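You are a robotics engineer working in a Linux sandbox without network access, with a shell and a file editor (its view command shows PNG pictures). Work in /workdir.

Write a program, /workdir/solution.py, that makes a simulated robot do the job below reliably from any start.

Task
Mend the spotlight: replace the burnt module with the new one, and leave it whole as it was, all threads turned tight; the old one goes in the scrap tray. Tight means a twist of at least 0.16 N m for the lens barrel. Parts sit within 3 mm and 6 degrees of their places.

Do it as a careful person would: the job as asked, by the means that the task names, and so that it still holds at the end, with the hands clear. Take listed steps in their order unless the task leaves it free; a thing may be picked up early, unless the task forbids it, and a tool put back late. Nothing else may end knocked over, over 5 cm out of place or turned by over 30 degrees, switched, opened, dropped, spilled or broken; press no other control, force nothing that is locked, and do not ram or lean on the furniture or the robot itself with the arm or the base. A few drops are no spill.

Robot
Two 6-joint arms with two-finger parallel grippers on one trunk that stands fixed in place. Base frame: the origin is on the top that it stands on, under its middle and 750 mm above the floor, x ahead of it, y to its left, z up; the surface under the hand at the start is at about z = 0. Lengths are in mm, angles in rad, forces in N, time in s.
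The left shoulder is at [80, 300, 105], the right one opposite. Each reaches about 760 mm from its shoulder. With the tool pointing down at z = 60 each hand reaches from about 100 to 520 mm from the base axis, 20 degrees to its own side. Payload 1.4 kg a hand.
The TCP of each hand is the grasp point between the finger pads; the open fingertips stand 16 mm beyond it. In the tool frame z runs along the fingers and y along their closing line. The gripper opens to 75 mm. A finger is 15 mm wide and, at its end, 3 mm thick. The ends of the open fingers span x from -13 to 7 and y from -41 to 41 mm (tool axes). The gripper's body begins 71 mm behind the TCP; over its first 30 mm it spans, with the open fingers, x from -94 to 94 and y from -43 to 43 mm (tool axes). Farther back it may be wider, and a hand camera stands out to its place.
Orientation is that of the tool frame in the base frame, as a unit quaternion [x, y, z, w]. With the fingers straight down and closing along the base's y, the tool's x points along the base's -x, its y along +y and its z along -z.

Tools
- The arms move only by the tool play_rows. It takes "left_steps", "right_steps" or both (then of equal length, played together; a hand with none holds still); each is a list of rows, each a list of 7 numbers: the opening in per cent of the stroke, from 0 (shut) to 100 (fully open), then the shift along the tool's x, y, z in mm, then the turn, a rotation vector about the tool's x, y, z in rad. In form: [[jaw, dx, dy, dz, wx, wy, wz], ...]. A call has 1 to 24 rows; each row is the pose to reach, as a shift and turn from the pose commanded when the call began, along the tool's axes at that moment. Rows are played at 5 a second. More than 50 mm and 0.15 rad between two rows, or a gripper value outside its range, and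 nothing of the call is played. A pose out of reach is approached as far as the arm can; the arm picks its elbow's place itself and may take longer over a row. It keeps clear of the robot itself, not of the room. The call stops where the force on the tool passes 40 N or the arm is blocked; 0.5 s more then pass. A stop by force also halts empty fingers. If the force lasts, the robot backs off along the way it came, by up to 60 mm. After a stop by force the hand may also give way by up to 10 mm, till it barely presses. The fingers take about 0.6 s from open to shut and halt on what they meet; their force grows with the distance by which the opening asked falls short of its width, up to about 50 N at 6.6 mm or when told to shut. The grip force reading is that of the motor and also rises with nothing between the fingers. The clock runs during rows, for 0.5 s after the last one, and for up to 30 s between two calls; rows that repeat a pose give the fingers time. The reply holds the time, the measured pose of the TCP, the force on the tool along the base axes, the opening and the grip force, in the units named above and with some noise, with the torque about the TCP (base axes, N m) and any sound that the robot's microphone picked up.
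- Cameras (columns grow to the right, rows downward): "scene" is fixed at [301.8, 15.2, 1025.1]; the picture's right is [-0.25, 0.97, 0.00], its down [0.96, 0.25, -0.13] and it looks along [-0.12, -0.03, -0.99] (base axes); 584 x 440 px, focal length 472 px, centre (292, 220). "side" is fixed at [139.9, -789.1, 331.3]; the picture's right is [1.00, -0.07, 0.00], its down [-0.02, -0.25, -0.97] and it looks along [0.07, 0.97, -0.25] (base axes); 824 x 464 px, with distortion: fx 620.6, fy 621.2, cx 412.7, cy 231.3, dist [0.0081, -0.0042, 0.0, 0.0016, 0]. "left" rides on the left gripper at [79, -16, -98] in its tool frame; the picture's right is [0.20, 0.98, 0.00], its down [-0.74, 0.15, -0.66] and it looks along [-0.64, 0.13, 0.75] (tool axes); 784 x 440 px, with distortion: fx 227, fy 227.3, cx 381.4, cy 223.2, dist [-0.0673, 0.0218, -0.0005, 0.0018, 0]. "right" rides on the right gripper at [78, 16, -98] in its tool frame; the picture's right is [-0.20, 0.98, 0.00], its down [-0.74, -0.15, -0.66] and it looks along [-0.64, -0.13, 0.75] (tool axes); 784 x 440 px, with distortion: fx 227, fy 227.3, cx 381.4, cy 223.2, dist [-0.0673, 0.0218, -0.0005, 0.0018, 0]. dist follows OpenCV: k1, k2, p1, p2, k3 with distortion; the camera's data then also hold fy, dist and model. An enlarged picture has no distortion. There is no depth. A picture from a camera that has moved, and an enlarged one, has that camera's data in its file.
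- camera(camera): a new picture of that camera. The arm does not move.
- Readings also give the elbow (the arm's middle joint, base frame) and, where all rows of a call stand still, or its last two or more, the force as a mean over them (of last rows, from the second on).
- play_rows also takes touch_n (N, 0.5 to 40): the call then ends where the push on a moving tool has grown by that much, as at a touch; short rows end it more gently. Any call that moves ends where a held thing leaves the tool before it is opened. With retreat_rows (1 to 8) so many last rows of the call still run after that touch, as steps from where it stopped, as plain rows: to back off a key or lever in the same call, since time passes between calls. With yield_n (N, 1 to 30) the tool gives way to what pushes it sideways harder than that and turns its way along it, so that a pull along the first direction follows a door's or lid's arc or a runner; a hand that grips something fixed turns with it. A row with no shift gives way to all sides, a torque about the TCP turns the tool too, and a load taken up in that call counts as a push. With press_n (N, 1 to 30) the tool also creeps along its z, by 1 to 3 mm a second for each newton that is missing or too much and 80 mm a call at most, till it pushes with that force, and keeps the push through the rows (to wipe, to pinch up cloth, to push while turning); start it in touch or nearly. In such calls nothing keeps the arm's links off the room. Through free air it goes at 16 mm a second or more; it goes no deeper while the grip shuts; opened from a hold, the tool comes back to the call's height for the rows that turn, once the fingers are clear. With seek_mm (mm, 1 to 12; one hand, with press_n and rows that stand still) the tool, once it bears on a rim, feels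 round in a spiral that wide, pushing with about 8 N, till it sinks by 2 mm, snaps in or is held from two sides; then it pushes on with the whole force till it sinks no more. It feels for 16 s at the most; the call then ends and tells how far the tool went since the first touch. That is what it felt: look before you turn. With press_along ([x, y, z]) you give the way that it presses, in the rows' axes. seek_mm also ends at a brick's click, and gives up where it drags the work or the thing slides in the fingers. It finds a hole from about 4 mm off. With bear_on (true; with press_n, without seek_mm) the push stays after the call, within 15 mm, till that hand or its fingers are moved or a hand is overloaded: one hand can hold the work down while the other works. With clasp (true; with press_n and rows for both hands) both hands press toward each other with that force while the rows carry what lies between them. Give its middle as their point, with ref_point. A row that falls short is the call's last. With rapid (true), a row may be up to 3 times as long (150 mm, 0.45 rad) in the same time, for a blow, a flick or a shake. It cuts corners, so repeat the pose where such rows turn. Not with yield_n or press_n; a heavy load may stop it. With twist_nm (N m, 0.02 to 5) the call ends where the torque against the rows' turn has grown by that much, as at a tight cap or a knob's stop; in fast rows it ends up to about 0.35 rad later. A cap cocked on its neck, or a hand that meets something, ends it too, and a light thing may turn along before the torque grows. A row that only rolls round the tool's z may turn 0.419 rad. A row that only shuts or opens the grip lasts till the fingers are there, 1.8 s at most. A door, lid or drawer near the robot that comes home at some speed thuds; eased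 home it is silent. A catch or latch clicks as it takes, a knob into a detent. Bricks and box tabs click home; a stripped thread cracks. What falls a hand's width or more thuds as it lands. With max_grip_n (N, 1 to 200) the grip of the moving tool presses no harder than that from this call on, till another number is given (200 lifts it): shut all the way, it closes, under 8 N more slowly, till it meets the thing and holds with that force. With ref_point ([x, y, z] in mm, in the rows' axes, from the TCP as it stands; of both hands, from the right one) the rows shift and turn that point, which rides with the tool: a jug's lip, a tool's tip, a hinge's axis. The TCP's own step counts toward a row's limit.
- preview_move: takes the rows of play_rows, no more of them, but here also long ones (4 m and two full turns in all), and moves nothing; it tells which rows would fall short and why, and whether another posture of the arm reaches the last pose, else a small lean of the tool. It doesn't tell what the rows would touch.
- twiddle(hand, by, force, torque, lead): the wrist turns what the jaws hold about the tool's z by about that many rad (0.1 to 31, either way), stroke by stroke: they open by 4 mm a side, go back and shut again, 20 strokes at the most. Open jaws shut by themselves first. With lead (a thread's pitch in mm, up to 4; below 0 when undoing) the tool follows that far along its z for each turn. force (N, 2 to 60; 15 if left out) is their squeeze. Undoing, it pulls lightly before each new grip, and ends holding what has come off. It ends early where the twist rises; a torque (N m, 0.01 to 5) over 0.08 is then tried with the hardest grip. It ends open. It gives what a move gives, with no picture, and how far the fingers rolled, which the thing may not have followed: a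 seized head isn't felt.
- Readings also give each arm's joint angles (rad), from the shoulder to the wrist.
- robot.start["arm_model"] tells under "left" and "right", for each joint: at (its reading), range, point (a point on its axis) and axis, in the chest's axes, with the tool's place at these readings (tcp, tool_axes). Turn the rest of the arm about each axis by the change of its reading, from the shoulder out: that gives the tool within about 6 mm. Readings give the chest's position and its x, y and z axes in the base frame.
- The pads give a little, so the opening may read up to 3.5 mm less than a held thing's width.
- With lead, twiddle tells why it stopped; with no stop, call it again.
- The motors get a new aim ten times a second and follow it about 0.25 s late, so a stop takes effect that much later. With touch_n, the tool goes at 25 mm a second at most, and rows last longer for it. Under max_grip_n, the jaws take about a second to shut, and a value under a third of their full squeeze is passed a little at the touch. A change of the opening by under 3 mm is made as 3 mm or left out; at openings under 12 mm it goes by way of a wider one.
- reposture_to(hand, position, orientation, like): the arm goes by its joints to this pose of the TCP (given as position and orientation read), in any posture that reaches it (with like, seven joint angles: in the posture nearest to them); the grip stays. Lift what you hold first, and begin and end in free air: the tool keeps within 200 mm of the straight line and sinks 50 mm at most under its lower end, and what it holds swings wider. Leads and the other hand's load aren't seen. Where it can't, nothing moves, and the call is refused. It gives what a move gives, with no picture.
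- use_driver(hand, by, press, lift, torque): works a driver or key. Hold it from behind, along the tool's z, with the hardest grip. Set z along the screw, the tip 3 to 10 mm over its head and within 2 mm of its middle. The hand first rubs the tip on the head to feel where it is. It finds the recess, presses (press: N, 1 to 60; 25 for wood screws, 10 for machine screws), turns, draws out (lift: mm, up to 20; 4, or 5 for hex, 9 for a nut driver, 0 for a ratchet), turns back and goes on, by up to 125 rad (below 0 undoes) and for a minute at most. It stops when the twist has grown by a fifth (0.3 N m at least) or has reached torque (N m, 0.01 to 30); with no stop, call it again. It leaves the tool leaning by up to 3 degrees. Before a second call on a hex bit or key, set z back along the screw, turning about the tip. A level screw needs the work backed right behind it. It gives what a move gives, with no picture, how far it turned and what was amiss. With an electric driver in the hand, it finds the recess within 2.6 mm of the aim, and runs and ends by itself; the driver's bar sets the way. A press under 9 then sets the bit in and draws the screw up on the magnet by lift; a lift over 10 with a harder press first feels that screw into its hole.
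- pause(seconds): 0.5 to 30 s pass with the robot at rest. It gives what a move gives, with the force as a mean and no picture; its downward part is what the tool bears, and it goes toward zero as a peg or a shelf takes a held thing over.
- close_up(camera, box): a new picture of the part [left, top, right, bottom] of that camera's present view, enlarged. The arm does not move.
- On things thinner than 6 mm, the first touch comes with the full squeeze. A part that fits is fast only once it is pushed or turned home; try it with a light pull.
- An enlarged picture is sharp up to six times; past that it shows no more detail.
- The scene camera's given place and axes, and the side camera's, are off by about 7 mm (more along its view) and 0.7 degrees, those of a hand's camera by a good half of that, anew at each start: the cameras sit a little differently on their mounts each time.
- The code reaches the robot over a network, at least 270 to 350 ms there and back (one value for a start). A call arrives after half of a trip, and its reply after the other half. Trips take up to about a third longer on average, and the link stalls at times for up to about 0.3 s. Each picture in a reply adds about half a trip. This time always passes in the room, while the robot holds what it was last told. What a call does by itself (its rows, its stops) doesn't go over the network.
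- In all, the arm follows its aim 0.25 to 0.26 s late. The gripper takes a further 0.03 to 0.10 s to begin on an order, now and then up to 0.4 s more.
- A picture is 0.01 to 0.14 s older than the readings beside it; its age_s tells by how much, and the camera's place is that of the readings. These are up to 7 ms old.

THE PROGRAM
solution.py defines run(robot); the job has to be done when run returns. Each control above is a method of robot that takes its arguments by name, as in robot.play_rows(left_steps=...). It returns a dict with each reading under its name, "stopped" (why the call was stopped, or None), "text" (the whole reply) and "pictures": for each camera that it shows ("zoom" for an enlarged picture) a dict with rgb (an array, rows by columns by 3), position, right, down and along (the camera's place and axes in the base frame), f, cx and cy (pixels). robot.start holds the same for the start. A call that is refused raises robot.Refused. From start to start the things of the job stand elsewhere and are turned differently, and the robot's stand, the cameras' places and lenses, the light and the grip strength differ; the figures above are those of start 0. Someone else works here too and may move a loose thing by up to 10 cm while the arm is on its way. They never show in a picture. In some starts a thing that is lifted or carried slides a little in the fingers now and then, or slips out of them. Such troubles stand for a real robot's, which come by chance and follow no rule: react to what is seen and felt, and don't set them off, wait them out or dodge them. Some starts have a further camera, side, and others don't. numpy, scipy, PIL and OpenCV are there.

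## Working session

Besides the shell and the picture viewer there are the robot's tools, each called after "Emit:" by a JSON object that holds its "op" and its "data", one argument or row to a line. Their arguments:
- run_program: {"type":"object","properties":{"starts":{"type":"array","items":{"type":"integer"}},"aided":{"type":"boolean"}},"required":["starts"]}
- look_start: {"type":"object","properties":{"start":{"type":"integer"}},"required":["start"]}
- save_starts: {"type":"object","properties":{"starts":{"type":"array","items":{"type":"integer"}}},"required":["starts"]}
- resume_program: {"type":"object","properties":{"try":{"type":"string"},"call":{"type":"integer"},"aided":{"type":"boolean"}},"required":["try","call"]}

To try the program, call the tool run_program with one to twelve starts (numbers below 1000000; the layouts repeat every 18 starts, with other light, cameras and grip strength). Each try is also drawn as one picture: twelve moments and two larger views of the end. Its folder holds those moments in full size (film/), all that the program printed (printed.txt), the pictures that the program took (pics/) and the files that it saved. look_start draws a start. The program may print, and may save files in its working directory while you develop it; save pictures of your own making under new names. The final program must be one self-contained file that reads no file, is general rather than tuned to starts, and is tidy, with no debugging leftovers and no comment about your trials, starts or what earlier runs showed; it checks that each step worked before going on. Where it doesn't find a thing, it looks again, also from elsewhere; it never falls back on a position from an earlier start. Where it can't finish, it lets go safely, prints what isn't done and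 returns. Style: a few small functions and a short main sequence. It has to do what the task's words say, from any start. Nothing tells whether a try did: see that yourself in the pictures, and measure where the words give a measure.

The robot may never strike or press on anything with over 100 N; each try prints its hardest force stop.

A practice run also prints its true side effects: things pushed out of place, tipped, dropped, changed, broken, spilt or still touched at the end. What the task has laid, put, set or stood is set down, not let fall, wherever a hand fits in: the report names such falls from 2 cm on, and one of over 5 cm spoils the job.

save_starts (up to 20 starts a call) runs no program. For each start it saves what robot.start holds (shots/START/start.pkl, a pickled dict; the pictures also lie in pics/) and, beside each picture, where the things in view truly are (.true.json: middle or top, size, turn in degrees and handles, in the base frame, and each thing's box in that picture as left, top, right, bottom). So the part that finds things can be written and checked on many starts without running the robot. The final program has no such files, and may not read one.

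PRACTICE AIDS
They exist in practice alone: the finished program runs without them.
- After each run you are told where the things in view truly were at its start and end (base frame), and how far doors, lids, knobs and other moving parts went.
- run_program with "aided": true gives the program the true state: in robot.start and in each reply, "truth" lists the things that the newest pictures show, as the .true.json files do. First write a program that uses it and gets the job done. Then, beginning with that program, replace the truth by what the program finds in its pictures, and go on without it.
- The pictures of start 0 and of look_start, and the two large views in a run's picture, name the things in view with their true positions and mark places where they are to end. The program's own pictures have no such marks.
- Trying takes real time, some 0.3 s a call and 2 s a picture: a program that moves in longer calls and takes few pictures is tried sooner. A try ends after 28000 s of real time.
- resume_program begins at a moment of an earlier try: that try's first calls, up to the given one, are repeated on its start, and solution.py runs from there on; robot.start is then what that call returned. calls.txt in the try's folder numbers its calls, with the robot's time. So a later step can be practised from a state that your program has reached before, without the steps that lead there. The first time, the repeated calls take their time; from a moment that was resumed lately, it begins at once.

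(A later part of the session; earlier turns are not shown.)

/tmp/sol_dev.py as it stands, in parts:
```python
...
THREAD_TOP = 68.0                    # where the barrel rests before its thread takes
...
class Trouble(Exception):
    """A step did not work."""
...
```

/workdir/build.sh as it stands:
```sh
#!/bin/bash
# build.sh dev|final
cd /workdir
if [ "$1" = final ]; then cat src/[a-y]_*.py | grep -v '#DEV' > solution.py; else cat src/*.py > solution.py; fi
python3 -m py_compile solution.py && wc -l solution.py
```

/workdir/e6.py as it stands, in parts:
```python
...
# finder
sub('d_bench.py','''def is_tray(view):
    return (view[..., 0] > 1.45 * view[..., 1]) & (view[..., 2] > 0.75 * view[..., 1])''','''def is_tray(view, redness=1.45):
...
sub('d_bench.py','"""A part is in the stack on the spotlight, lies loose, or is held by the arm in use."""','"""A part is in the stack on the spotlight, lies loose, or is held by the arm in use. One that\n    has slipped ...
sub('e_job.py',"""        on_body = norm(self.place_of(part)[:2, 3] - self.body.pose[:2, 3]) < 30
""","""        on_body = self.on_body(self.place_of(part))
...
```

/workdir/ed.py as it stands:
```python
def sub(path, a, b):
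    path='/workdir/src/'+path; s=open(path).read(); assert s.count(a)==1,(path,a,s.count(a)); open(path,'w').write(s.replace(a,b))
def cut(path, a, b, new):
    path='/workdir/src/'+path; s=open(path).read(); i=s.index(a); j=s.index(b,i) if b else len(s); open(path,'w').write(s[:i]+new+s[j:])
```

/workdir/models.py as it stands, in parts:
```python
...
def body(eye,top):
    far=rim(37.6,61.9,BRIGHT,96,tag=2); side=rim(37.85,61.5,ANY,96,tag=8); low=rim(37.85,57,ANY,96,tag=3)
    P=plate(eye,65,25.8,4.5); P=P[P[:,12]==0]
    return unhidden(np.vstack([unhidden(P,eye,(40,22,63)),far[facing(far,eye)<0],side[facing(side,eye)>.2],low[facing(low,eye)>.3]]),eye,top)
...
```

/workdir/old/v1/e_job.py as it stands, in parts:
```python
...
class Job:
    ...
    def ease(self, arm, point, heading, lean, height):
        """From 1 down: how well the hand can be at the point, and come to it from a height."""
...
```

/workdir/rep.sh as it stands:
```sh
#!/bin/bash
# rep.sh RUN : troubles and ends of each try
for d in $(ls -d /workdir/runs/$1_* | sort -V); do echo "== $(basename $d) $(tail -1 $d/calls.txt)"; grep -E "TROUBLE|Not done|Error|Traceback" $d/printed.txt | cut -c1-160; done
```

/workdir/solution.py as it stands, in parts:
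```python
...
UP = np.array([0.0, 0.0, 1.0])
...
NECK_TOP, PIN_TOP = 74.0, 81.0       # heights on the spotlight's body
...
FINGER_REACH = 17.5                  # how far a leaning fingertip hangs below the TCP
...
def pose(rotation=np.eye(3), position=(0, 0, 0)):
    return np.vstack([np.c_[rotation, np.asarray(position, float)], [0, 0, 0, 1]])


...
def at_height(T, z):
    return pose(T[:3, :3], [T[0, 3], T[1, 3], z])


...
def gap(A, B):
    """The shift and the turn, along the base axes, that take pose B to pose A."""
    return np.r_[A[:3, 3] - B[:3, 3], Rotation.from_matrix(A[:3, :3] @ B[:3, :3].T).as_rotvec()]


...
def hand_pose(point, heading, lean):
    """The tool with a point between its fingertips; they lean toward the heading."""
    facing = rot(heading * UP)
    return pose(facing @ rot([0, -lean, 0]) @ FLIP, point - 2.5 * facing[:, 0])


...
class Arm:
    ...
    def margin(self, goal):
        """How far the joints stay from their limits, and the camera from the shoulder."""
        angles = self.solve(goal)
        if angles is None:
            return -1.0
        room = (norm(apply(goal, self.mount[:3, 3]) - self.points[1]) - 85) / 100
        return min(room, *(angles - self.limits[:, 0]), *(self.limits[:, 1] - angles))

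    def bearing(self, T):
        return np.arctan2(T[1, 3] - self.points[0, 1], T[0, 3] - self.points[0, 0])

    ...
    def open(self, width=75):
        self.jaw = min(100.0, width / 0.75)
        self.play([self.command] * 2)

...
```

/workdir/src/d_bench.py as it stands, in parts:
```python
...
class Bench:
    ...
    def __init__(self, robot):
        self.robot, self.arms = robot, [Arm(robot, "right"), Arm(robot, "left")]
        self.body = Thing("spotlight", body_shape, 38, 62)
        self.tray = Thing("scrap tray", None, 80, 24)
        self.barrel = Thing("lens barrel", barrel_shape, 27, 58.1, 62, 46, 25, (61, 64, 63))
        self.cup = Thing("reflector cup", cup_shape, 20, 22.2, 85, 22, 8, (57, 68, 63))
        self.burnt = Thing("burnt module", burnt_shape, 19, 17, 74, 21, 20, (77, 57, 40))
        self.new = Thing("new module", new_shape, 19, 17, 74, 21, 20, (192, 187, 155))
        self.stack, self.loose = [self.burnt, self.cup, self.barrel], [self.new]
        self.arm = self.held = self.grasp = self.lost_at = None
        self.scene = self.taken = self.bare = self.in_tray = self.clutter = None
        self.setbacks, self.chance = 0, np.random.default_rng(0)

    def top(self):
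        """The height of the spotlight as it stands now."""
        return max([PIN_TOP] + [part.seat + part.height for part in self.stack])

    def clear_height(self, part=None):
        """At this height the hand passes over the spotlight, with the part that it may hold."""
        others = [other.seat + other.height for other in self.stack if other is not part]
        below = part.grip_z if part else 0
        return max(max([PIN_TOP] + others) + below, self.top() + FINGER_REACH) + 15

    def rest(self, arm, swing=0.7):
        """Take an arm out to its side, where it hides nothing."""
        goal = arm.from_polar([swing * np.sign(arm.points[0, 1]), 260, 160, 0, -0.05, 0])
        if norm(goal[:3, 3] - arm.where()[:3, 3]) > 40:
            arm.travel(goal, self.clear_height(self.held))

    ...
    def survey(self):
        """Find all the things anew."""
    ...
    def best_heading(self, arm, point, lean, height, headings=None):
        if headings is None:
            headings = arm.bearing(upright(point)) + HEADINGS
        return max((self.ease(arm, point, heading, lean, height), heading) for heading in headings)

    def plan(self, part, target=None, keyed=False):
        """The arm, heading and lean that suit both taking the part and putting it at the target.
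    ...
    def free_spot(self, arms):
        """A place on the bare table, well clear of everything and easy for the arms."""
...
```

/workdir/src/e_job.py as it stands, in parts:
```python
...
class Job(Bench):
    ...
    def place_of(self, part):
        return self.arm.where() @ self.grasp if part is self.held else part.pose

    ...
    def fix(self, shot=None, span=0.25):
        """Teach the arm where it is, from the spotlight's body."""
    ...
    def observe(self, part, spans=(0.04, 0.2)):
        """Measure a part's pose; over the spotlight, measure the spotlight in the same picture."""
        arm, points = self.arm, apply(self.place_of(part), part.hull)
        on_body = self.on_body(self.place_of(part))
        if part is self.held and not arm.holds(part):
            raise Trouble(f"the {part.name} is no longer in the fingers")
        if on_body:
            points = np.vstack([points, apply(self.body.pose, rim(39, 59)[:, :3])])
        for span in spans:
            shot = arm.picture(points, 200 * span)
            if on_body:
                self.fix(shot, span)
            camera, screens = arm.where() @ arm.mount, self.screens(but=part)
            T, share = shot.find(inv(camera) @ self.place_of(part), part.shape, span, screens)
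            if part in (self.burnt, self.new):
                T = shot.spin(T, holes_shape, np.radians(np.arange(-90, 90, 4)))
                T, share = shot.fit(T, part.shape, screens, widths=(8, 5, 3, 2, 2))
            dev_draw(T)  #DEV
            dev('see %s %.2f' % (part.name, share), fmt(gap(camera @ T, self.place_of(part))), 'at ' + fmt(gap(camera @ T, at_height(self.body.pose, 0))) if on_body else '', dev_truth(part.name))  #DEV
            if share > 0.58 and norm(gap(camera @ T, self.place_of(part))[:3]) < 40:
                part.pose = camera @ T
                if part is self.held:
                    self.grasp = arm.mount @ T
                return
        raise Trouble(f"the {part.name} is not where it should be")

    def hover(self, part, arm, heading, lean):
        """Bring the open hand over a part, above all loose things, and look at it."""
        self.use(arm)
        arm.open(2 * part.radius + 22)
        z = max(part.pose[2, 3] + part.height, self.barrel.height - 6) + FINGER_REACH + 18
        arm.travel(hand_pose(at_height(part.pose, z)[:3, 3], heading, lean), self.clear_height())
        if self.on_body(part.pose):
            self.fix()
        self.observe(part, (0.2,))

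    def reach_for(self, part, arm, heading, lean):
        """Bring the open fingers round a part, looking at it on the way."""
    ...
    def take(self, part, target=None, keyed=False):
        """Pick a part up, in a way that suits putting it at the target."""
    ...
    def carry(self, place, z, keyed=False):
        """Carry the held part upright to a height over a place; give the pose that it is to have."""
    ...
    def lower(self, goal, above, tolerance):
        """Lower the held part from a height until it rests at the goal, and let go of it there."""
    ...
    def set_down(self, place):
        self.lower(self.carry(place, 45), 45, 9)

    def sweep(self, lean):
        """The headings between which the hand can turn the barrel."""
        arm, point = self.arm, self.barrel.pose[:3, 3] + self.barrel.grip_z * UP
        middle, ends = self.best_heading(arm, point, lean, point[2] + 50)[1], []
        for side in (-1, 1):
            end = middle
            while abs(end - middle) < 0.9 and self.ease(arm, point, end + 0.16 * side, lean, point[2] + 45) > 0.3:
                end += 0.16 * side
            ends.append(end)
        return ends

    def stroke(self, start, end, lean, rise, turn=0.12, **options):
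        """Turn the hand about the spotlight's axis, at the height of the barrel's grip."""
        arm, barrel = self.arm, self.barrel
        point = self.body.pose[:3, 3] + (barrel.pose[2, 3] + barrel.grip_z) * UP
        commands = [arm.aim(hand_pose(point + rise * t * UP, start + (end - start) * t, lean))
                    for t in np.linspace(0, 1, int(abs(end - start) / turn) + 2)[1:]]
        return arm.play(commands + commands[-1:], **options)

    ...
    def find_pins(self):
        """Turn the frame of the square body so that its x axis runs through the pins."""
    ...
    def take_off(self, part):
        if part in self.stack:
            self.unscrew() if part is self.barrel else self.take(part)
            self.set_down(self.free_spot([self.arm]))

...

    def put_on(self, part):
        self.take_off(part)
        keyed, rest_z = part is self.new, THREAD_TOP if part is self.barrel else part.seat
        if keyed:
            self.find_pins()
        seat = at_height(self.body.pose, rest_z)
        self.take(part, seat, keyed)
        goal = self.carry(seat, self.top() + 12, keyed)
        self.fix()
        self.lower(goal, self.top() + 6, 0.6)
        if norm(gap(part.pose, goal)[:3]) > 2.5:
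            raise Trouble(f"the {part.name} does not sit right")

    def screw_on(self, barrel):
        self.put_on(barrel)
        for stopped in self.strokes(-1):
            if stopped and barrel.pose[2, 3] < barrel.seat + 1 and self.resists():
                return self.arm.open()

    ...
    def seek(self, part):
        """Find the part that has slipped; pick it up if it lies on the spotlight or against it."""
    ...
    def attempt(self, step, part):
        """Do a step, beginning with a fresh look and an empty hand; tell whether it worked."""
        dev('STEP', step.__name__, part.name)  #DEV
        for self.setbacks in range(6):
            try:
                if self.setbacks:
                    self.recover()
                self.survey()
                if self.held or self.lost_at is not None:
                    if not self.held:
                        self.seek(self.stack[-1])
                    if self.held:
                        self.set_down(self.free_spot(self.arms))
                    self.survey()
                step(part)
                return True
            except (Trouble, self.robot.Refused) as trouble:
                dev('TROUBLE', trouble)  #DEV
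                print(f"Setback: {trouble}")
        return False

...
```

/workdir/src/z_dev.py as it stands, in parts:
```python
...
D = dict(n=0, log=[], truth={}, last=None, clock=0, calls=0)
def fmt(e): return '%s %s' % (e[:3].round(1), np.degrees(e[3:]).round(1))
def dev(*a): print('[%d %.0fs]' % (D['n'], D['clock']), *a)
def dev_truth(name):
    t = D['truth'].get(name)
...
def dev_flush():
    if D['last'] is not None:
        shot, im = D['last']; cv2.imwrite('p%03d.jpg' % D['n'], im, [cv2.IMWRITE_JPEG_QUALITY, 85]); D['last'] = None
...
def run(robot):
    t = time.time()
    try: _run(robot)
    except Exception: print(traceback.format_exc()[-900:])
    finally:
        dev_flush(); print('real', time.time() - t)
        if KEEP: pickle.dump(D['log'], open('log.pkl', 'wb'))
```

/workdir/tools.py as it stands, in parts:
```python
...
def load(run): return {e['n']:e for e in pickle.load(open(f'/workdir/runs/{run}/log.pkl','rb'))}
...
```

View /workdir/runs/024_start16/film.png

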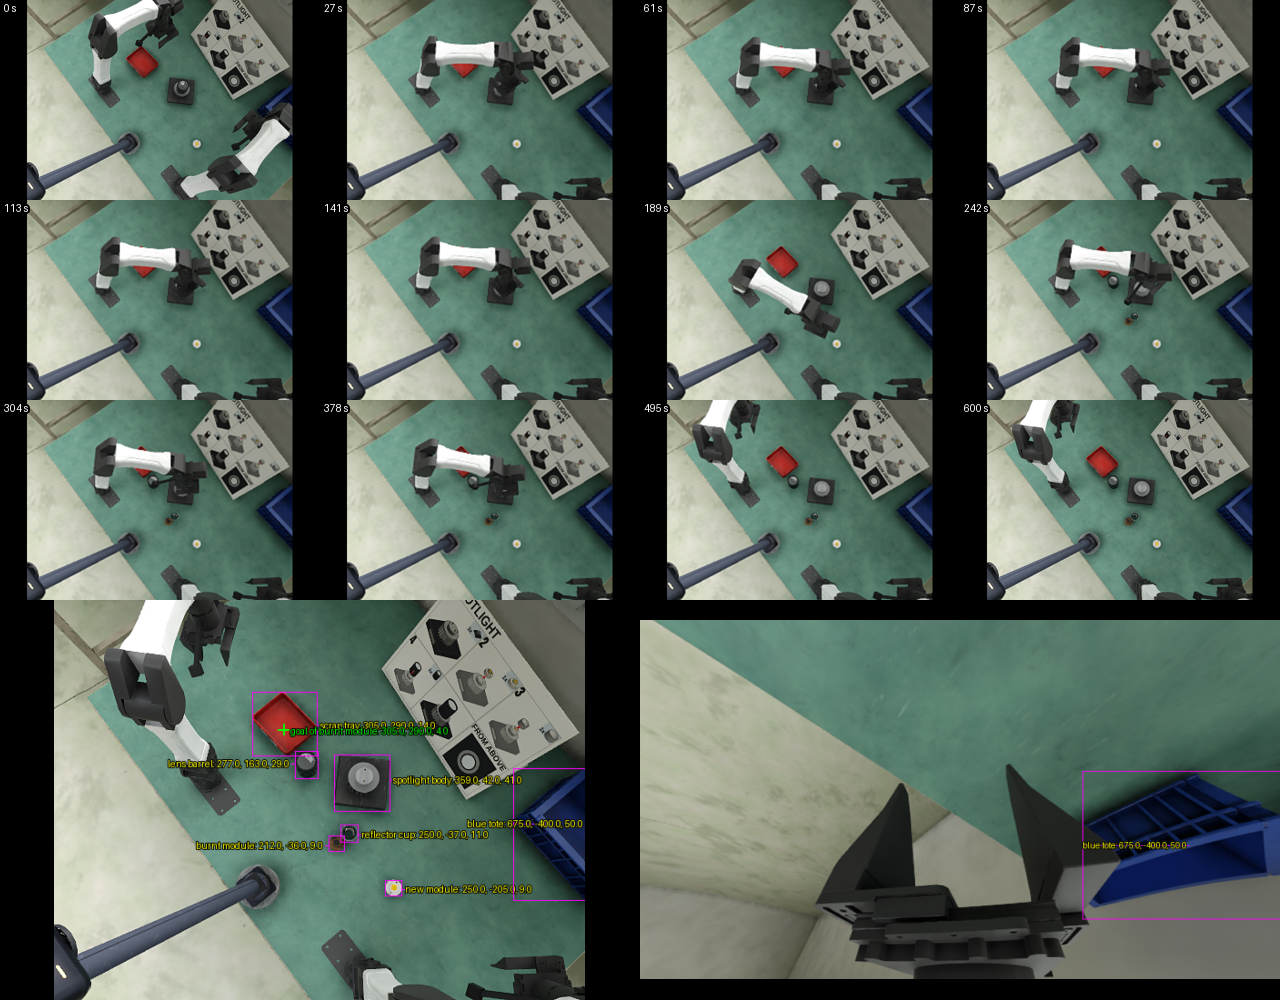

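```bash
cd /workdir && cat > e7.py <<'EOF'
from ed import *
cut('d_bench.py','    def clear_height(','    def rest(','''    def clear_height(self, part=None):
        """At this height the hand passes over the spotlight, however far a held part slides down."""
        others = [other.seat + other.height for other in self.stack if other is not part]
        hanging = part.height + 6 if part else 0
        return max(max([PIN_TOP] + others) + hanging, self.top() + 15) + FINGER_REACH

''')
sub('d_bench.py','58.1, 62, 46, 25,','58.1, 62, 38, 25,')
sub('e_job.py','''            if share > 0.58 and norm(gap(camera @ T, self.place_of(part))[:3]) < 40:
                part.pose = camera @ T
                if part is self.held:
                    self.grasp = arm.mount @ T
                return
''','''            seen, expected = camera @ T, self.place_of(part)
            sunk = on_body and seen[2, 3] < part.seat - 6
            if share > 0.58 and norm(gap(seen, expected)[:3]) < 40 and not sunk:
                part.pose = seen
                if part is self.held:
                    self.grasp = arm.mount @ T
                return
        if [part] == self.stack[-1:] and self.lost_at is None:
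            self.lost_at = part.pose[:3, 3]
''')
sub('e_job.py','''                if self.held or self.lost_at is not None:
                    if not self.held:
                        self.seek(self.stack[-1])
                    if self.held:
                        self.set_down(self.free_spot(self.arms))
                    self.survey()
''','''                while self.held or self.lost_at is not None:
                    if not self.held:
                        self.seek(self.stack[-1])
                    if self.held:
                        self.set_down(self.free_spot(self.arms))
                    self.survey()
''')
sub('e_job.py','''        self.take_off(part)
        keyed, rest_z''','''        self.take_off(part)
        under = {self.cup: self.new, self.barrel: self.cup}.get(part)
        if under in self.loose:
            self.put_on(under)
        keyed, rest_z''')
sub('e_job.py','''        self.fix()
        self.lower(goal, self.top() + 6, 0.6)''','''        self.fix()
        if under:
            self.observe(under)
        self.lower(goal, self.top() + 6, 0.6)''')
sub('z_dev.py','''def dev(*a): print('[%d %.0fs]' % (D['n'], D['clock']), *a)''','''def dev(*a):
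    with open('dev.txt', 'a') as f: print('[%d %.0fs]' % (D['n'], D['clock']), *a, file=f)''')
sub('z_dev.py',"dev_flush(); print('real', time.time() - t)","dev_flush(); dev('real', time.time() - t)")
EOF
python3 e7.py; sed -i 's#\$d/printed.txt#$d/printed.txt $d/dev.txt -h#' rep.sh; ./build.sh dev; cat > s12.py <<'EOF'
exec(open('solution.py').read()); import json,sys
rows=[]
def dev(*a):
    if a[0]=='plan': rows.append(a[1:])
dev_image=dev_survey=lambda *a:None
for i in range(int(sys.argv[1]),int(sys.argv[2])):
    s=pickle.load(open(f'shots/{i}/start.pkl','rb'))
    class R:
        start=s
        def close_up(self,camera,box): return {'pictures':{'zoom':s['pictures'][camera]}}
    j=Job(R()); j.rest=lambda a:None; j.sightings=lambda f,*a:[f(j.scene,*a)]; j.survey(); rows.clear()
    a,h,l=j.plan(j.barrel); j.arm=a; sw=j.sweep(l); H=j.clear_height(j.barrel)
    m=[round(a.margin(hand_pose(j.body.pose[:3,3]+H*UP,x,l)),2) for x in (sw[0],np.mean(sw),sw[1])]
    spot=j.free_spot([a]); e=j.best_heading(a,spot[:3,3]+j.barrel.grip_z*UP,l,H)[0]
    j.stack.pop(); j.loose.append(j.barrel); j.barrel.pose=spot; j.plan(j.barrel,at_height(j.body.pose,68))
    print(i,round(H),rows[0][1][0],np.degrees(np.array(sw)-a.bearing(j.body.pose)).round(),m,round(e,2),rows[1][1][0])
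EOF
python3 s12.py 0 18
```

```text
1172 solution.py
0 189 (0.57, 'left', -60, 20) [-55.  55.] [0.13, 0.31, 0.13] 1.0 (0.65, 'left', -30, 20)
1 189 (0.66, 'right', 67, 20) [-55.  55.] [0.12, 0.28, 0.12] 1.0 (0.73, 'right', 35, 20)
2 189 (0.51, 'right', 39, 20) [-55.  55.] [0.06, 0.26, 0.06] 1.0 (0.74, 'right', 60, 20)
3 189 (0.67, 'right', 30, 20) [-70.  40.] [-0.0, 0.21, 0.14] 1.0 (0.69, 'right', 14, 20)
4 189 (0.67, 'right', 19, 20) [-55.  55.] [0.11, 0.27, 0.11] 1.0 (0.71, 'right', 56, 20)
5 189 (0.58, 'right', 70, 20) [-37.  55.] [0.23, 0.31, 0.13] 1.0 (0.67, 'right', 42, 20)
6 189 (0.59, 'right', 46, 20) [-55.  55.] [0.14, 0.31, 0.14] 1.0 (0.74, 'right', 0, 20)
7 189 (0.54, 'right', 29, 20) [-55.  55.] [0.1, 0.29, 0.1] 1.0 (0.75, 'right', 56, 20)
8 189 (0.56, 'right', 43, 20) [-55.  55.] [0.12, 0.31, 0.12] 1.0 (0.62, 'right', 71, 20)
9 189 (0.65, 'right', 60, 20) [-55.  55.] [0.12, 0.28, 0.12] 0.97 (0.64, 'left', -64, 20)
10 189 (0.54, 'right', 36, 20) [-55.  55.] [0.11, 0.3, 0.11] 1.0 (0.63, 'right', 62, 20)
11 189 (0.56, 'left', -62, 20) [-55.  55.] [0.12, 0.31, 0.12] 1.0 (0.57, 'left', -40, 20)
12 189 (0.57, 'left', -44, 20) [-55.  55.] [0.13, 0.31, 0.13] 1.0 (0.65, 'left', -16, 20)
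13 189 (0.57, 'right', 36, 20) [-55.  55.] [0.13, 0.31, 0.13] 1.0 (0.7, 'right', 8, 20)
14 189 (0.62, 'left', -59, 20) [-55.  55.] [0.14, 0.3, 0.14] 1.0 (0.62, 'left', -37, 20)
15 189 (0.55, 'right', 26, 20) [-55.  55.] [0.11, 0.3, 0.11] 1.0 (0.67, 'right', 55, 20)
16 189 (0.5, 'left', -40, 20) [-55.  55.] [0.02, 0.24, 0.03] 1.0 (0.61, 'left', -64, 20)
17 189 (0.58, 'left', -46, 20) [-55.  55.] [0.13, 0.31, 0.13] 1.0 (0.62, 'left', -71, 20)
```

```bash
cd /workdir && cat > e8.py <<'EOF'
from ed import *
cut('e_job.py','    def put_on(self','    def screw_on(','''    def seat_of(self, part):
        return at_height(self.body.pose, THREAD_TOP if part is self.barrel else part.seat)

    def sits(self, part):
        return norm(gap(part.pose, self.seat_of(part))[:3]) < 2.5

    def put_on(self, part):
        self.take_off(part)
        under, keyed = {self.cup: self.new, self.barrel: self.cup}.get(part), part is self.new
        if under and self.setbacks:
            self.hover(under, *self.plan(under))
        if under and not self.sits(under):
            self.put_on(under)
        if keyed:
            self.find_pins()
        self.take(part, self.seat_of(part), keyed)
        goal = self.carry(self.seat_of(part), self.top() + 12, keyed)
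        self.fix()
        self.lower(goal, self.top() + 6, 0.6)
        if not self.sits(part):
            raise Trouble(f"the {part.name} does not sit right")

''')
cut('e_job.py','        middle, ends = self.best_heading','    def stroke(','''        height, ends = self.clear_height(self.barrel), []
        middle = self.best_heading(arm, point, lean, height)[1]
        for step in (-0.16, 0.16):
            end = middle
            while abs(end - middle) < 0.9 and self.ease(arm, point, end + step, lean, height) > 0.3:
                end += step
            ends.append(end)
        return ends

''')
EOF
python3 e8.py; ./build.sh dev; python3 s12.py 0 18 | cut -c1-90; grep -h "see reflector cup.* at " runs/024_*/printed.txt | awk '{print}' | sed 's/.* at \[\([^]]*\)\].*z \(.*\)/\1 \2/' | awk '$4==85.0{d=sqrt($1*$1+$2*$2+($3-85)^2); if(d>1.5) print $0, d}' | head -20
```

```text
1177 solution.py
0 189 (0.57, 'left', -60, 20) [-55.  55.] [0.13, 0.31, 0.13] 1.0 (0.65, 'left', -30, 20)
1 189 (0.66, 'right', 67, 20) [-55.  55.] [0.12, 0.28, 0.12] 1.0 (0.73, 'right', 35, 20)
2 189 (0.51, 'right', 39, 20) [-55.  55.] [0.06, 0.26, 0.06] 1.0 (0.74, 'right', 60, 20)
3 189 (0.67, 'right', 30, 20) [-52.  40.] [0.09, 0.22, 0.14] 1.0 (0.69, 'right', 14, 20)
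4 189 (0.67, 'right', 19, 20) [-55.  55.] [0.11, 0.27, 0.11] 1.0 (0.71, 'right', 56, 20)
5 189 (0.58, 'right', 70, 20) [-37.  55.] [0.23, 0.31, 0.13] 1.0 (0.67, 'right', 42, 20)
6 189 (0.59, 'right', 46, 20) [-55.  55.] [0.14, 0.31, 0.14] 1.0 (0.74, 'right', 0, 20)
7 189 (0.54, 'right', 29, 20) [-55.  55.] [0.1, 0.29, 0.1] 1.0 (0.75, 'right', 56, 20)
8 189 (0.56, 'right', 43, 20) [-55.  55.] [0.12, 0.31, 0.12] 1.0 (0.62, 'right', 71, 20)
9 189 (0.65, 'right', 60, 20) [-55.  55.] [0.12, 0.28, 0.12] 0.97 (0.64, 'left', -64, 20)
10 189 (0.54, 'right', 36, 20) [-55.  55.] [0.11, 0.3, 0.11] 1.0 (0.63, 'right', 62, 20)
11 189 (0.56, 'left', -62, 20) [-55.  55.] [0.12, 0.31, 0.12] 1.0 (0.57, 'left', -40, 20)
12 189 (0.57, 'left', -44, 20) [-55.  55.] [0.13, 0.31, 0.13] 1.0 (0.65, 'left', -16, 20)
13 189 (0.57, 'right', 36, 20) [-55.  55.] [0.13, 0.31, 0.13] 1.0 (0.7, 'right', 8, 20)
14 189 (0.62, 'left', -59, 20) [-55.  55.] [0.14, 0.3, 0.14] 1.0 (0.62, 'left', -37, 20)
15 189 (0.55, 'right', 26, 20) [-55.  55.] [0.11, 0.3, 0.11] 1.0 (0.67, 'right', 55, 20)
16 189 (0.5, 'left', -40, 20) [-46.  46.] [0.09, 0.24, 0.09] 1.0 (0.61, 'left', -64, 20)
17 189 (0.58, 'left', -46, 20) [-55.  55.] [0.13, 0.31, 0.13] 1.0 (0.62, 'left', -71, 20)
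-1.1 -0.9 85.6 85.0 1.54272
-1.2  0.9 85.8 85.0 1.7
```

Emit:
{"op": "run_program", "data": {
  "starts": [3,16,8,104,105,106,107,108,109,110,111,112],
  "aided": true
}}

```text
start 3: the program ran to its end; ended at 1058 s after 567 calls; force stops 0; side effects: none; picture: runs/025_start3/film.png
truly, at the start (base frame, mm): spotlight body middle [207.0, -152.0, 41.0], turned -27.0 degrees; new module middle [221.0, 116.0, 9.0], turned -40.0 degrees; reflector cup middle [206.0, -152.0, 96.0], turned -27.0 degrees; lens barrel middle [207.0, -152.0, 91.0], turned -27.0 degrees; burnt module middle [207.0, -152.0, 83.0], turned -27.0 degrees; scrap top [205.0, 240.0, 4.0], turned -87.0 degrees; scrap tray middle [205.0, 240.0, 14.0], turned -87.0 degrees; blue tote middle [575.0, -450.0, 50.0], turned -91.0 degrees; leaflet middle [569.0, -62.0, 133.0], turned -93.0 degrees
truly, at the end (base frame, mm): spotlight body middle [207.0, -152.0, 41.0], turned -27.0 degrees; new module middle [207.0, -152.0, 83.0], turned -27.0 degrees; reflector cup middle [207.0, -151.0, 96.0], turned -48.0 degrees; lens barrel middle [207.0, -152.0, 91.0], turned -93.0 degrees; burnt module middle [205.0, 241.0, 13.0], turned 96.0 degrees; scrap top [205.0, 240.0, 4.0], turned -87.0 degrees; scrap tray middle [205.0, 240.0, 14.0], turned -87.0 degrees; blue tote middle [575.0, -450.0, 50.0], turned -91.0 degrees
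Setback: the lens barrel's thread does not come to its end

start 16: the program ran to its end; ended at 744 s after 376 calls; force stops 0; side effects: none; picture: runs/025_start16/film.png
truly, at the start (base frame, mm): spotlight body middle [359.0, 42.0, 41.0], turned -136.0 degrees; new module middle [250.0, -205.0, 9.0], turned -159.0 degrees; reflector cup middle [359.0, 42.0, 96.0], turned -136.0 degrees; lens barrel middle [359.0, 42.0, 91.0], turned -136.0 degrees; burnt module middle [359.0, 42.0, 83.0], turned -136.0 degrees; scrap top [305.0, 290.0, 4.0], turned -87.0 degrees; scrap tray middle [305.0, 290.0, 14.0], turned -87.0 degrees; blue tote middle [675.0, -400.0, 50.0], turned -91.0 degrees; leaflet middle [669.0, 31.0, 133.0], turned -100.0 degrees
truly, at the end (base frame, mm): spotlight body middle [359.0, 42.0, 41.0], turned -136.0 degrees; new module middle [358.0, 42.0, 83.0], turned -136.0 degrees; reflector cup middle [358.0, 42.0, 96.0], turned -174.0 degrees; lens barrel middle [359.0, 42.0, 91.0], turned -177.0 degrees; burnt module middle [308.0, 292.0, 13.0], turned -99.0 degrees; scrap top [305.0, 290.0, 4.0], turned -87.0 degrees; scrap tray middle [305.0, 290.0, 14.0], turned -87.0 degrees; blue tote middle [675.0, -400.0, 50.0], turned -91.0 degrees
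Setback: the reflector cup is not where it should be

start 8: the program ran to its end; ended at 658 s after 328 calls; force stops 0; side effects: none; picture: runs/025_start8/film.png
truly, at the start (base frame, mm): spotlight body middle [295.0, -54.0, 41.0], turned -84.0 degrees; new module middle [283.0, -182.0, 9.0], turned 130.0 degrees; reflector cup middle [295.0, -54.0, 96.0], turned -84.0 degrees; lens barrel middle [295.0, -54.0, 91.0], turned -84.0 degrees; burnt module middle [295.0, -54.0, 83.0], turned -84.0 degrees; scrap top [305.0, 190.0, 4.0], turned -87.0 degrees; scrap tray middle [305.0, 190.0, 14.0], turned -87.0 degrees; leaflet middle [543.0, -75.0, 133.0], turned -91.0 degrees; blue tote middle [675.0, -500.0, 50.0], turned -91.0 degrees
truly, at the end (base frame, mm): spotlight body middle [295.0, -54.0, 41.0], turned -84.0 degrees; new module middle [295.0, -55.0, 83.0], turned 96.0 degrees; reflector cup middle [295.0, -54.0, 96.0], turned -89.0 degrees; lens barrel middle [295.0, -54.0, 91.0], turned -126.0 degrees; burnt module middle [309.0, 196.0, 13.0], turned -53.0 degrees; scrap top [305.0, 190.0, 4.0], turned -87.0 degrees; scrap tray middle [305.0, 190.0, 14.0], turned -87.0 degrees; blue tote middle [675.0, -500.0, 50.0], turned -91.0 degrees
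Setback: the part slipped from the right hand

start 104: the program ran to its end; ended at 708 s after 346 calls; force stops 0; side effects: none; picture: runs/025_start104/film.png
truly, at the start (base frame, mm): spotlight body middle [209.0, 45.0, 41.0], turned -85.0 degrees; new module middle [230.0, -195.0, 9.0], turned 159.0 degrees; reflector cup middle [209.0, 45.0, 96.0], turned -85.0 degrees; lens barrel middle [209.0, 45.0, 91.0], turned -85.0 degrees; burnt module middle [209.0, 45.0, 83.0], turned -85.0 degrees; scrap top [305.0, 290.0, 4.0], turned -87.0 degrees; scrap tray middle [305.0, 290.0, 14.0], turned -87.0 degrees; blue tote middle [675.0, -400.0, 50.0], turned -91.0 degrees; leaflet middle [641.0, 98.0, 133.0], turned -101.0 degrees
truly, at the end (base frame, mm): spotlight body middle [209.0, 45.0, 41.0], turned -85.0 degrees; new module middle [209.0, 45.0, 83.0], turned -85.0 degrees; reflector cup middle [209.0, 45.0, 96.0], turned -85.0 degrees; lens barrel middle [209.0, 45.0, 91.0], turned -123.0 degrees; burnt module middle [304.0, 290.0, 13.0], turned -12.0 degrees; scrap top [305.0, 290.0, 4.0], turned -87.0 degrees; scrap tray middle [305.0, 290.0, 14.0], turned -87.0 degrees; blue tote middle [675.0, -400.0, 50.0], turned -91.0 degrees
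Setback: the new module is not where it should be

start 105: the program ran to its end; ended at 805 s after 429 calls; force stops 0; side effects: none; picture: runs/025_start105/film.png
truly, at the start (base frame, mm): spotlight body middle [384.0, -144.0, 41.0], turned -164.0 degrees; new module middle [241.0, -182.0, 9.0], turned 99.0 degrees; reflector cup middle [384.0, -144.0, 96.0], turned -164.0 degrees; lens barrel middle [384.0, -144.0, 91.0], turned -164.0 degrees; burnt module middle [384.0, -144.0, 83.0], turned -164.0 degrees; scrap top [305.0, 140.0, 4.0], turned -87.0 degrees; scrap tray middle [305.0, 140.0, 14.0], turned -87.0 degrees; leaflet middle [651.0, -120.0, 133.0], turned -79.0 degrees; blue tote middle [675.0, -550.0, 50.0], turned -91.0 degrees
truly, at the end (base frame, mm): spotlight body middle [384.0, -144.0, 41.0], turned -164.0 degrees; new module middle [384.0, -144.0, 83.0], turned 16.0 degrees; reflector cup middle [384.0, -144.0, 96.0], turned 175.0 degrees; lens barrel middle [384.0, -144.0, 91.0], turned 155.0 degrees; burnt module middle [312.0, 148.0, 13.0], turned -130.0 degrees; scrap top [305.0, 140.0, 4.0], turned -87.0 degrees; scrap tray middle [305.0, 140.0, 14.0], turned -87.0 degrees; blue tote middle [675.0, -550.0, 50.0], turned -91.0 degrees
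Setback: the reflector cup is not where it should be
Setback: the reflector cup is not where it should be

start 106: the program ran to its end; ended at 750 s after 373 calls; force stops 0; side effects: none; picture: runs/025_start106/film.png
truly, at the start (base frame, mm): spotlight body middle [359.0, 42.0, 41.0], turned -136.0 degrees; new module middle [250.0, -205.0, 9.0], turned -159.0 degrees; reflector cup middle [359.0, 42.0, 96.0], turned -136.0 degrees; lens barrel middle [359.0, 42.0, 91.0], turned -136.0 degrees; burnt module middle [359.0, 42.0, 83.0], turned -136.0 degrees; scrap top [305.0, 290.0, 4.0], turned -87.0 degrees; scrap tray middle [305.0, 290.0, 14.0], turned -87.0 degrees; blue tote middle [675.0, -400.0, 50.0], turned -91.0 degrees; leaflet middle [669.0, 31.0, 133.0], turned -100.0 degrees
truly, at the end (base frame, mm): spotlight body middle [359.0, 42.0, 41.0], turned -136.0 degrees; new module middle [359.0, 42.0, 83.0], turned -136.0 degrees; reflector cup middle [358.0, 41.0, 96.0], turned -139.0 degrees; lens barrel middle [359.0, 42.0, 91.0], turned -95.0 degrees; burnt module middle [304.0, 293.0, 13.0], turned -98.0 degrees; scrap top [305.0, 290.0, 4.0], turned -87.0 degrees; scrap tray middle [305.0, 290.0, 14.0], turned -87.0 degrees; blue tote middle [675.0, -400.0, 50.0], turned -91.0 degrees

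start 107: the program ran to its end; ended at 654 s after 333 calls; force stops 0; side effects: none; picture: runs/025_start107/film.png
truly, at the start (base frame, mm): spotlight body middle [286.0, 85.0, 41.0], turned -40.0 degrees; new module middle [441.0, -25.0, 9.0], turned -92.0 degrees; reflector cup middle [286.0, 85.0, 96.0], turned -40.0 degrees; lens barrel middle [286.0, 85.0, 91.0], turned -40.0 degrees; burnt module middle [286.0, 85.0, 83.0], turned -40.0 degrees; scrap top [305.0, 290.0, 4.0], turned -87.0 degrees; scrap tray middle [305.0, 290.0, 14.0], turned -87.0 degrees; blue tote middle [675.0, -400.0, 50.0], turned -91.0 degrees; leaflet middle [667.0, 32.0, 133.0], turned -90.0 degrees
truly, at the end (base frame, mm): spotlight body middle [286.0, 85.0, 41.0], turned -40.0 degrees; new module middle [286.0, 85.0, 83.0], turned -39.0 degrees; reflector cup middle [286.0, 85.0, 96.0], turned -5.0 degrees; lens barrel middle [286.0, 85.0, 91.0], turned -79.0 degrees; burnt module middle [305.0, 291.0, 13.0], turned 33.0 degrees; scrap top [305.0, 290.0, 4.0], turned -87.0 degrees; scrap tray middle [305.0, 290.0, 14.0], turned -87.0 degrees; blue tote middle [675.0, -400.0, 50.0], turned -91.0 degrees
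Setback: the reflector cup is not where it should be

start 108: the program ran to its end; ended at 681 s after 324 calls; force stops 0; side effects: none; picture: runs/025_start108/film.png
truly, at the start (base frame, mm): spotlight body middle [235.0, 17.0, 41.0], turned -67.0 degrees; new module middle [192.0, -181.0, 9.0], turned -35.0 degrees; reflector cup middle [235.0, 17.0, 96.0], turned -67.0 degrees; lens barrel middle [235.0, 17.0, 91.0], turned -67.0 degrees; burnt module middle [235.0, 17.0, 83.0], turned -67.0 degrees; scrap top [255.0, 290.0, 4.0], turned -87.0 degrees; scrap tray middle [255.0, 290.0, 14.0], turned -87.0 degrees; blue tote middle [625.0, -400.0, 50.0], turned -91.0 degrees; leaflet middle [570.0, 91.0, 133.0], turned -76.0 degrees
truly, at the end (base frame, mm): spotlight body middle [234.0, 18.0, 41.0], turned -64.0 degrees; new module middle [234.0, 17.0, 83.0], turned -64.0 degrees; reflector cup middle [301.0, 81.0, 11.0], turned -58.0 degrees; lens barrel middle [358.0, 124.0, 29.0], turned 19.0 degrees; burnt module middle [255.0, 276.0, 13.0], turned 81.0 degrees; scrap top [255.0, 290.0, 4.0], turned -87.0 degrees; scrap tray middle [255.0, 290.0, 14.0], turned -87.0 degrees; blue tote middle [625.0, -400.0, 50.0], turned -91.0 degrees
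Setback: the part slipped from the left hand
Setback: the part slipped from the left hand
Setback: the reflector cup is not where it should be
Setback: no hand can get at the reflector cup
Setback: no hand can get at the reflector cup
Setback: no hand can get at the reflector cup
Setback: no hand can get at the reflector cup
Setback: no hand can get at the reflector cup
Setback: no hand can get at the reflector cup
Not done: put_on reflector cup, screw_on lens barrel, scrap burnt module

start 109: the program ran to its end; ended at 647 s after 308 calls; force stops 0; side effects: none; picture: runs/025_start109/film.png
truly, at the start (base frame, mm): spotlight body middle [155.0, -66.0, 41.0], turned -50.0 degrees; new module middle [218.0, -205.0, 9.0], turned -7.0 degrees; reflector cup middle [155.0, -66.0, 96.0], turned -50.0 degrees; lens barrel middle [155.0, -66.0, 91.0], turned -50.0 degrees; burnt module middle [155.0, -66.0, 83.0], turned -50.0 degrees; scrap top [205.0, 140.0, 4.0], turned -87.0 degrees; scrap tray middle [205.0, 140.0, 14.0], turned -87.0 degrees; leaflet middle [430.0, -43.0, 133.0], turned -77.0 degrees; blue tote middle [575.0, -550.0, 50.0], turned -91.0 degrees
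truly, at the end (base frame, mm): spotlight body middle [155.0, -66.0, 41.0], turned -50.0 degrees; new module middle [155.0, -66.0, 83.0], turned 130.0 degrees; reflector cup middle [154.0, -66.0, 96.0], turned -50.0 degrees; lens barrel middle [155.0, -66.0, 91.0], turned -94.0 degrees; burnt module middle [205.0, 134.0, 13.0], turned -49.0 degrees; scrap top [205.0, 140.0, 4.0], turned -87.0 degrees; blue tote middle [575.0, -550.0, 50.0], turned -91.0 degrees; scrap tray middle [205.0, 140.0, 14.0], turned -87.0 degrees

start 110: the program ran to its end; ended at 754 s after 388 calls; force stops 0; side effects: none; picture: runs/025_start110/film.png
truly, at the start (base frame, mm): spotlight body middle [363.0, -54.0, 41.0], turned -63.0 degrees; new module middle [355.0, -259.0, 9.0], turned -86.0 degrees; reflector cup middle [363.0, -54.0, 96.0], turned -63.0 degrees; lens barrel middle [363.0, -54.0, 91.0], turned -63.0 degrees; burnt module middle [363.0, -54.0, 83.0], turned -63.0 degrees; scrap top [305.0, 140.0, 4.0], turned -87.0 degrees; scrap tray middle [305.0, 140.0, 14.0], turned -87.0 degrees; leaflet middle [612.0, -120.0, 133.0], turned -93.0 degrees; blue tote middle [675.0, -550.0, 50.0], turned -91.0 degrees
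truly, at the end (base frame, mm): spotlight body middle [363.0, -54.0, 41.0], turned -63.0 degrees; new module middle [363.0, -54.0, 83.0], turned -63.0 degrees; reflector cup middle [363.0, -54.0, 96.0], turned -67.0 degrees; lens barrel middle [363.0, -54.0, 91.0], turned -106.0 degrees; burnt module middle [307.0, 142.0, 13.0], turned -47.0 degrees; scrap top [305.0, 140.0, 4.0], turned -87.0 degrees; scrap tray middle [305.0, 140.0, 14.0], turned -87.0 degrees; blue tote middle [675.0, -550.0, 50.0], turned -91.0 degrees
Setback: the new module is not where it should be

start 111: the program ran to its end; ended at 739 s after 368 calls; force stops 0; side effects: none; picture: runs/025_start111/film.png
truly, at the start (base frame, mm): spotlight body middle [207.0, -152.0, 41.0], turned -27.0 degrees; new module middle [221.0, 116.0, 9.0], turned -40.0 degrees; reflector cup middle [206.0, -152.0, 96.0], turned -27.0 degrees; lens barrel middle [207.0, -152.0, 91.0], turned -27.0 degrees; burnt module middle [207.0, -152.0, 83.0], turned -27.0 degrees; scrap top [205.0, 240.0, 4.0], turned -87.0 degrees; scrap tray middle [205.0, 240.0, 14.0], turned -87.0 degrees; blue tote middle [575.0, -450.0, 50.0], turned -91.0 degrees; leaflet middle [569.0, -62.0, 133.0], turned -93.0 degrees
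truly, at the end (base frame, mm): spotlight body middle [207.0, -152.0, 41.0], turned -27.0 degrees; new module middle [206.0, -153.0, 83.0], turned -27.0 degrees; reflector cup middle [206.0, -153.0, 96.0], turned -51.0 degrees; lens barrel middle [207.0, -152.0, 91.0], turned -61.0 degrees; burnt module middle [204.0, 238.0, 13.0], turned 111.0 degrees; scrap top [205.0, 240.0, 4.0], turned -87.0 degrees; scrap tray middle [205.0, 240.0, 14.0], turned -87.0 degrees; blue tote middle [575.0, -450.0, 50.0], turned -91.0 degrees

start 112: the program ran to its end; ended at 700 s after 343 calls; force stops 0; side effects: none; picture: runs/025_start112/film.png
truly, at the start (base frame, mm): spotlight body middle [274.0, -203.0, 41.0], turned -104.0 degrees; new module middle [316.0, 16.0, 9.0], turned 176.0 degrees; reflector cup middle [274.0, -203.0, 96.0], turned -104.0 degrees; lens barrel middle [274.0, -203.0, 91.0], turned -104.0 degrees; burnt module middle [274.0, -203.0, 83.0], turned -104.0 degrees; scrap top [255.0, 190.0, 4.0], turned -87.0 degrees; scrap tray middle [255.0, 190.0, 14.0], turned -87.0 degrees; blue tote middle [625.0, -500.0, 50.0], turned -91.0 degrees; leaflet middle [642.0, 0.0, 133.0], turned -85.0 degrees
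truly, at the end (base frame, mm): spotlight body middle [274.0, -203.0, 41.0], turned -104.0 degrees; new module middle [274.0, -203.0, 83.0], turned 76.0 degrees; reflector cup middle [274.0, -203.0, 96.0], turned -80.0 degrees; lens barrel middle [274.0, -203.0, 91.0], turned -147.0 degrees; burnt module middle [262.0, 203.0, 13.0], turned -60.0 degrees; scrap top [255.0, 190.0, 4.0], turned -87.0 degrees; scrap tray middle [255.0, 190.0, 14.0], turned -87.0 degrees; blue tote middle [625.0, -500.0, 50.0], turned -91.0 degrees
Setback: the reflector cup is not where it should be
Setback: the part slipped from the right hand
```

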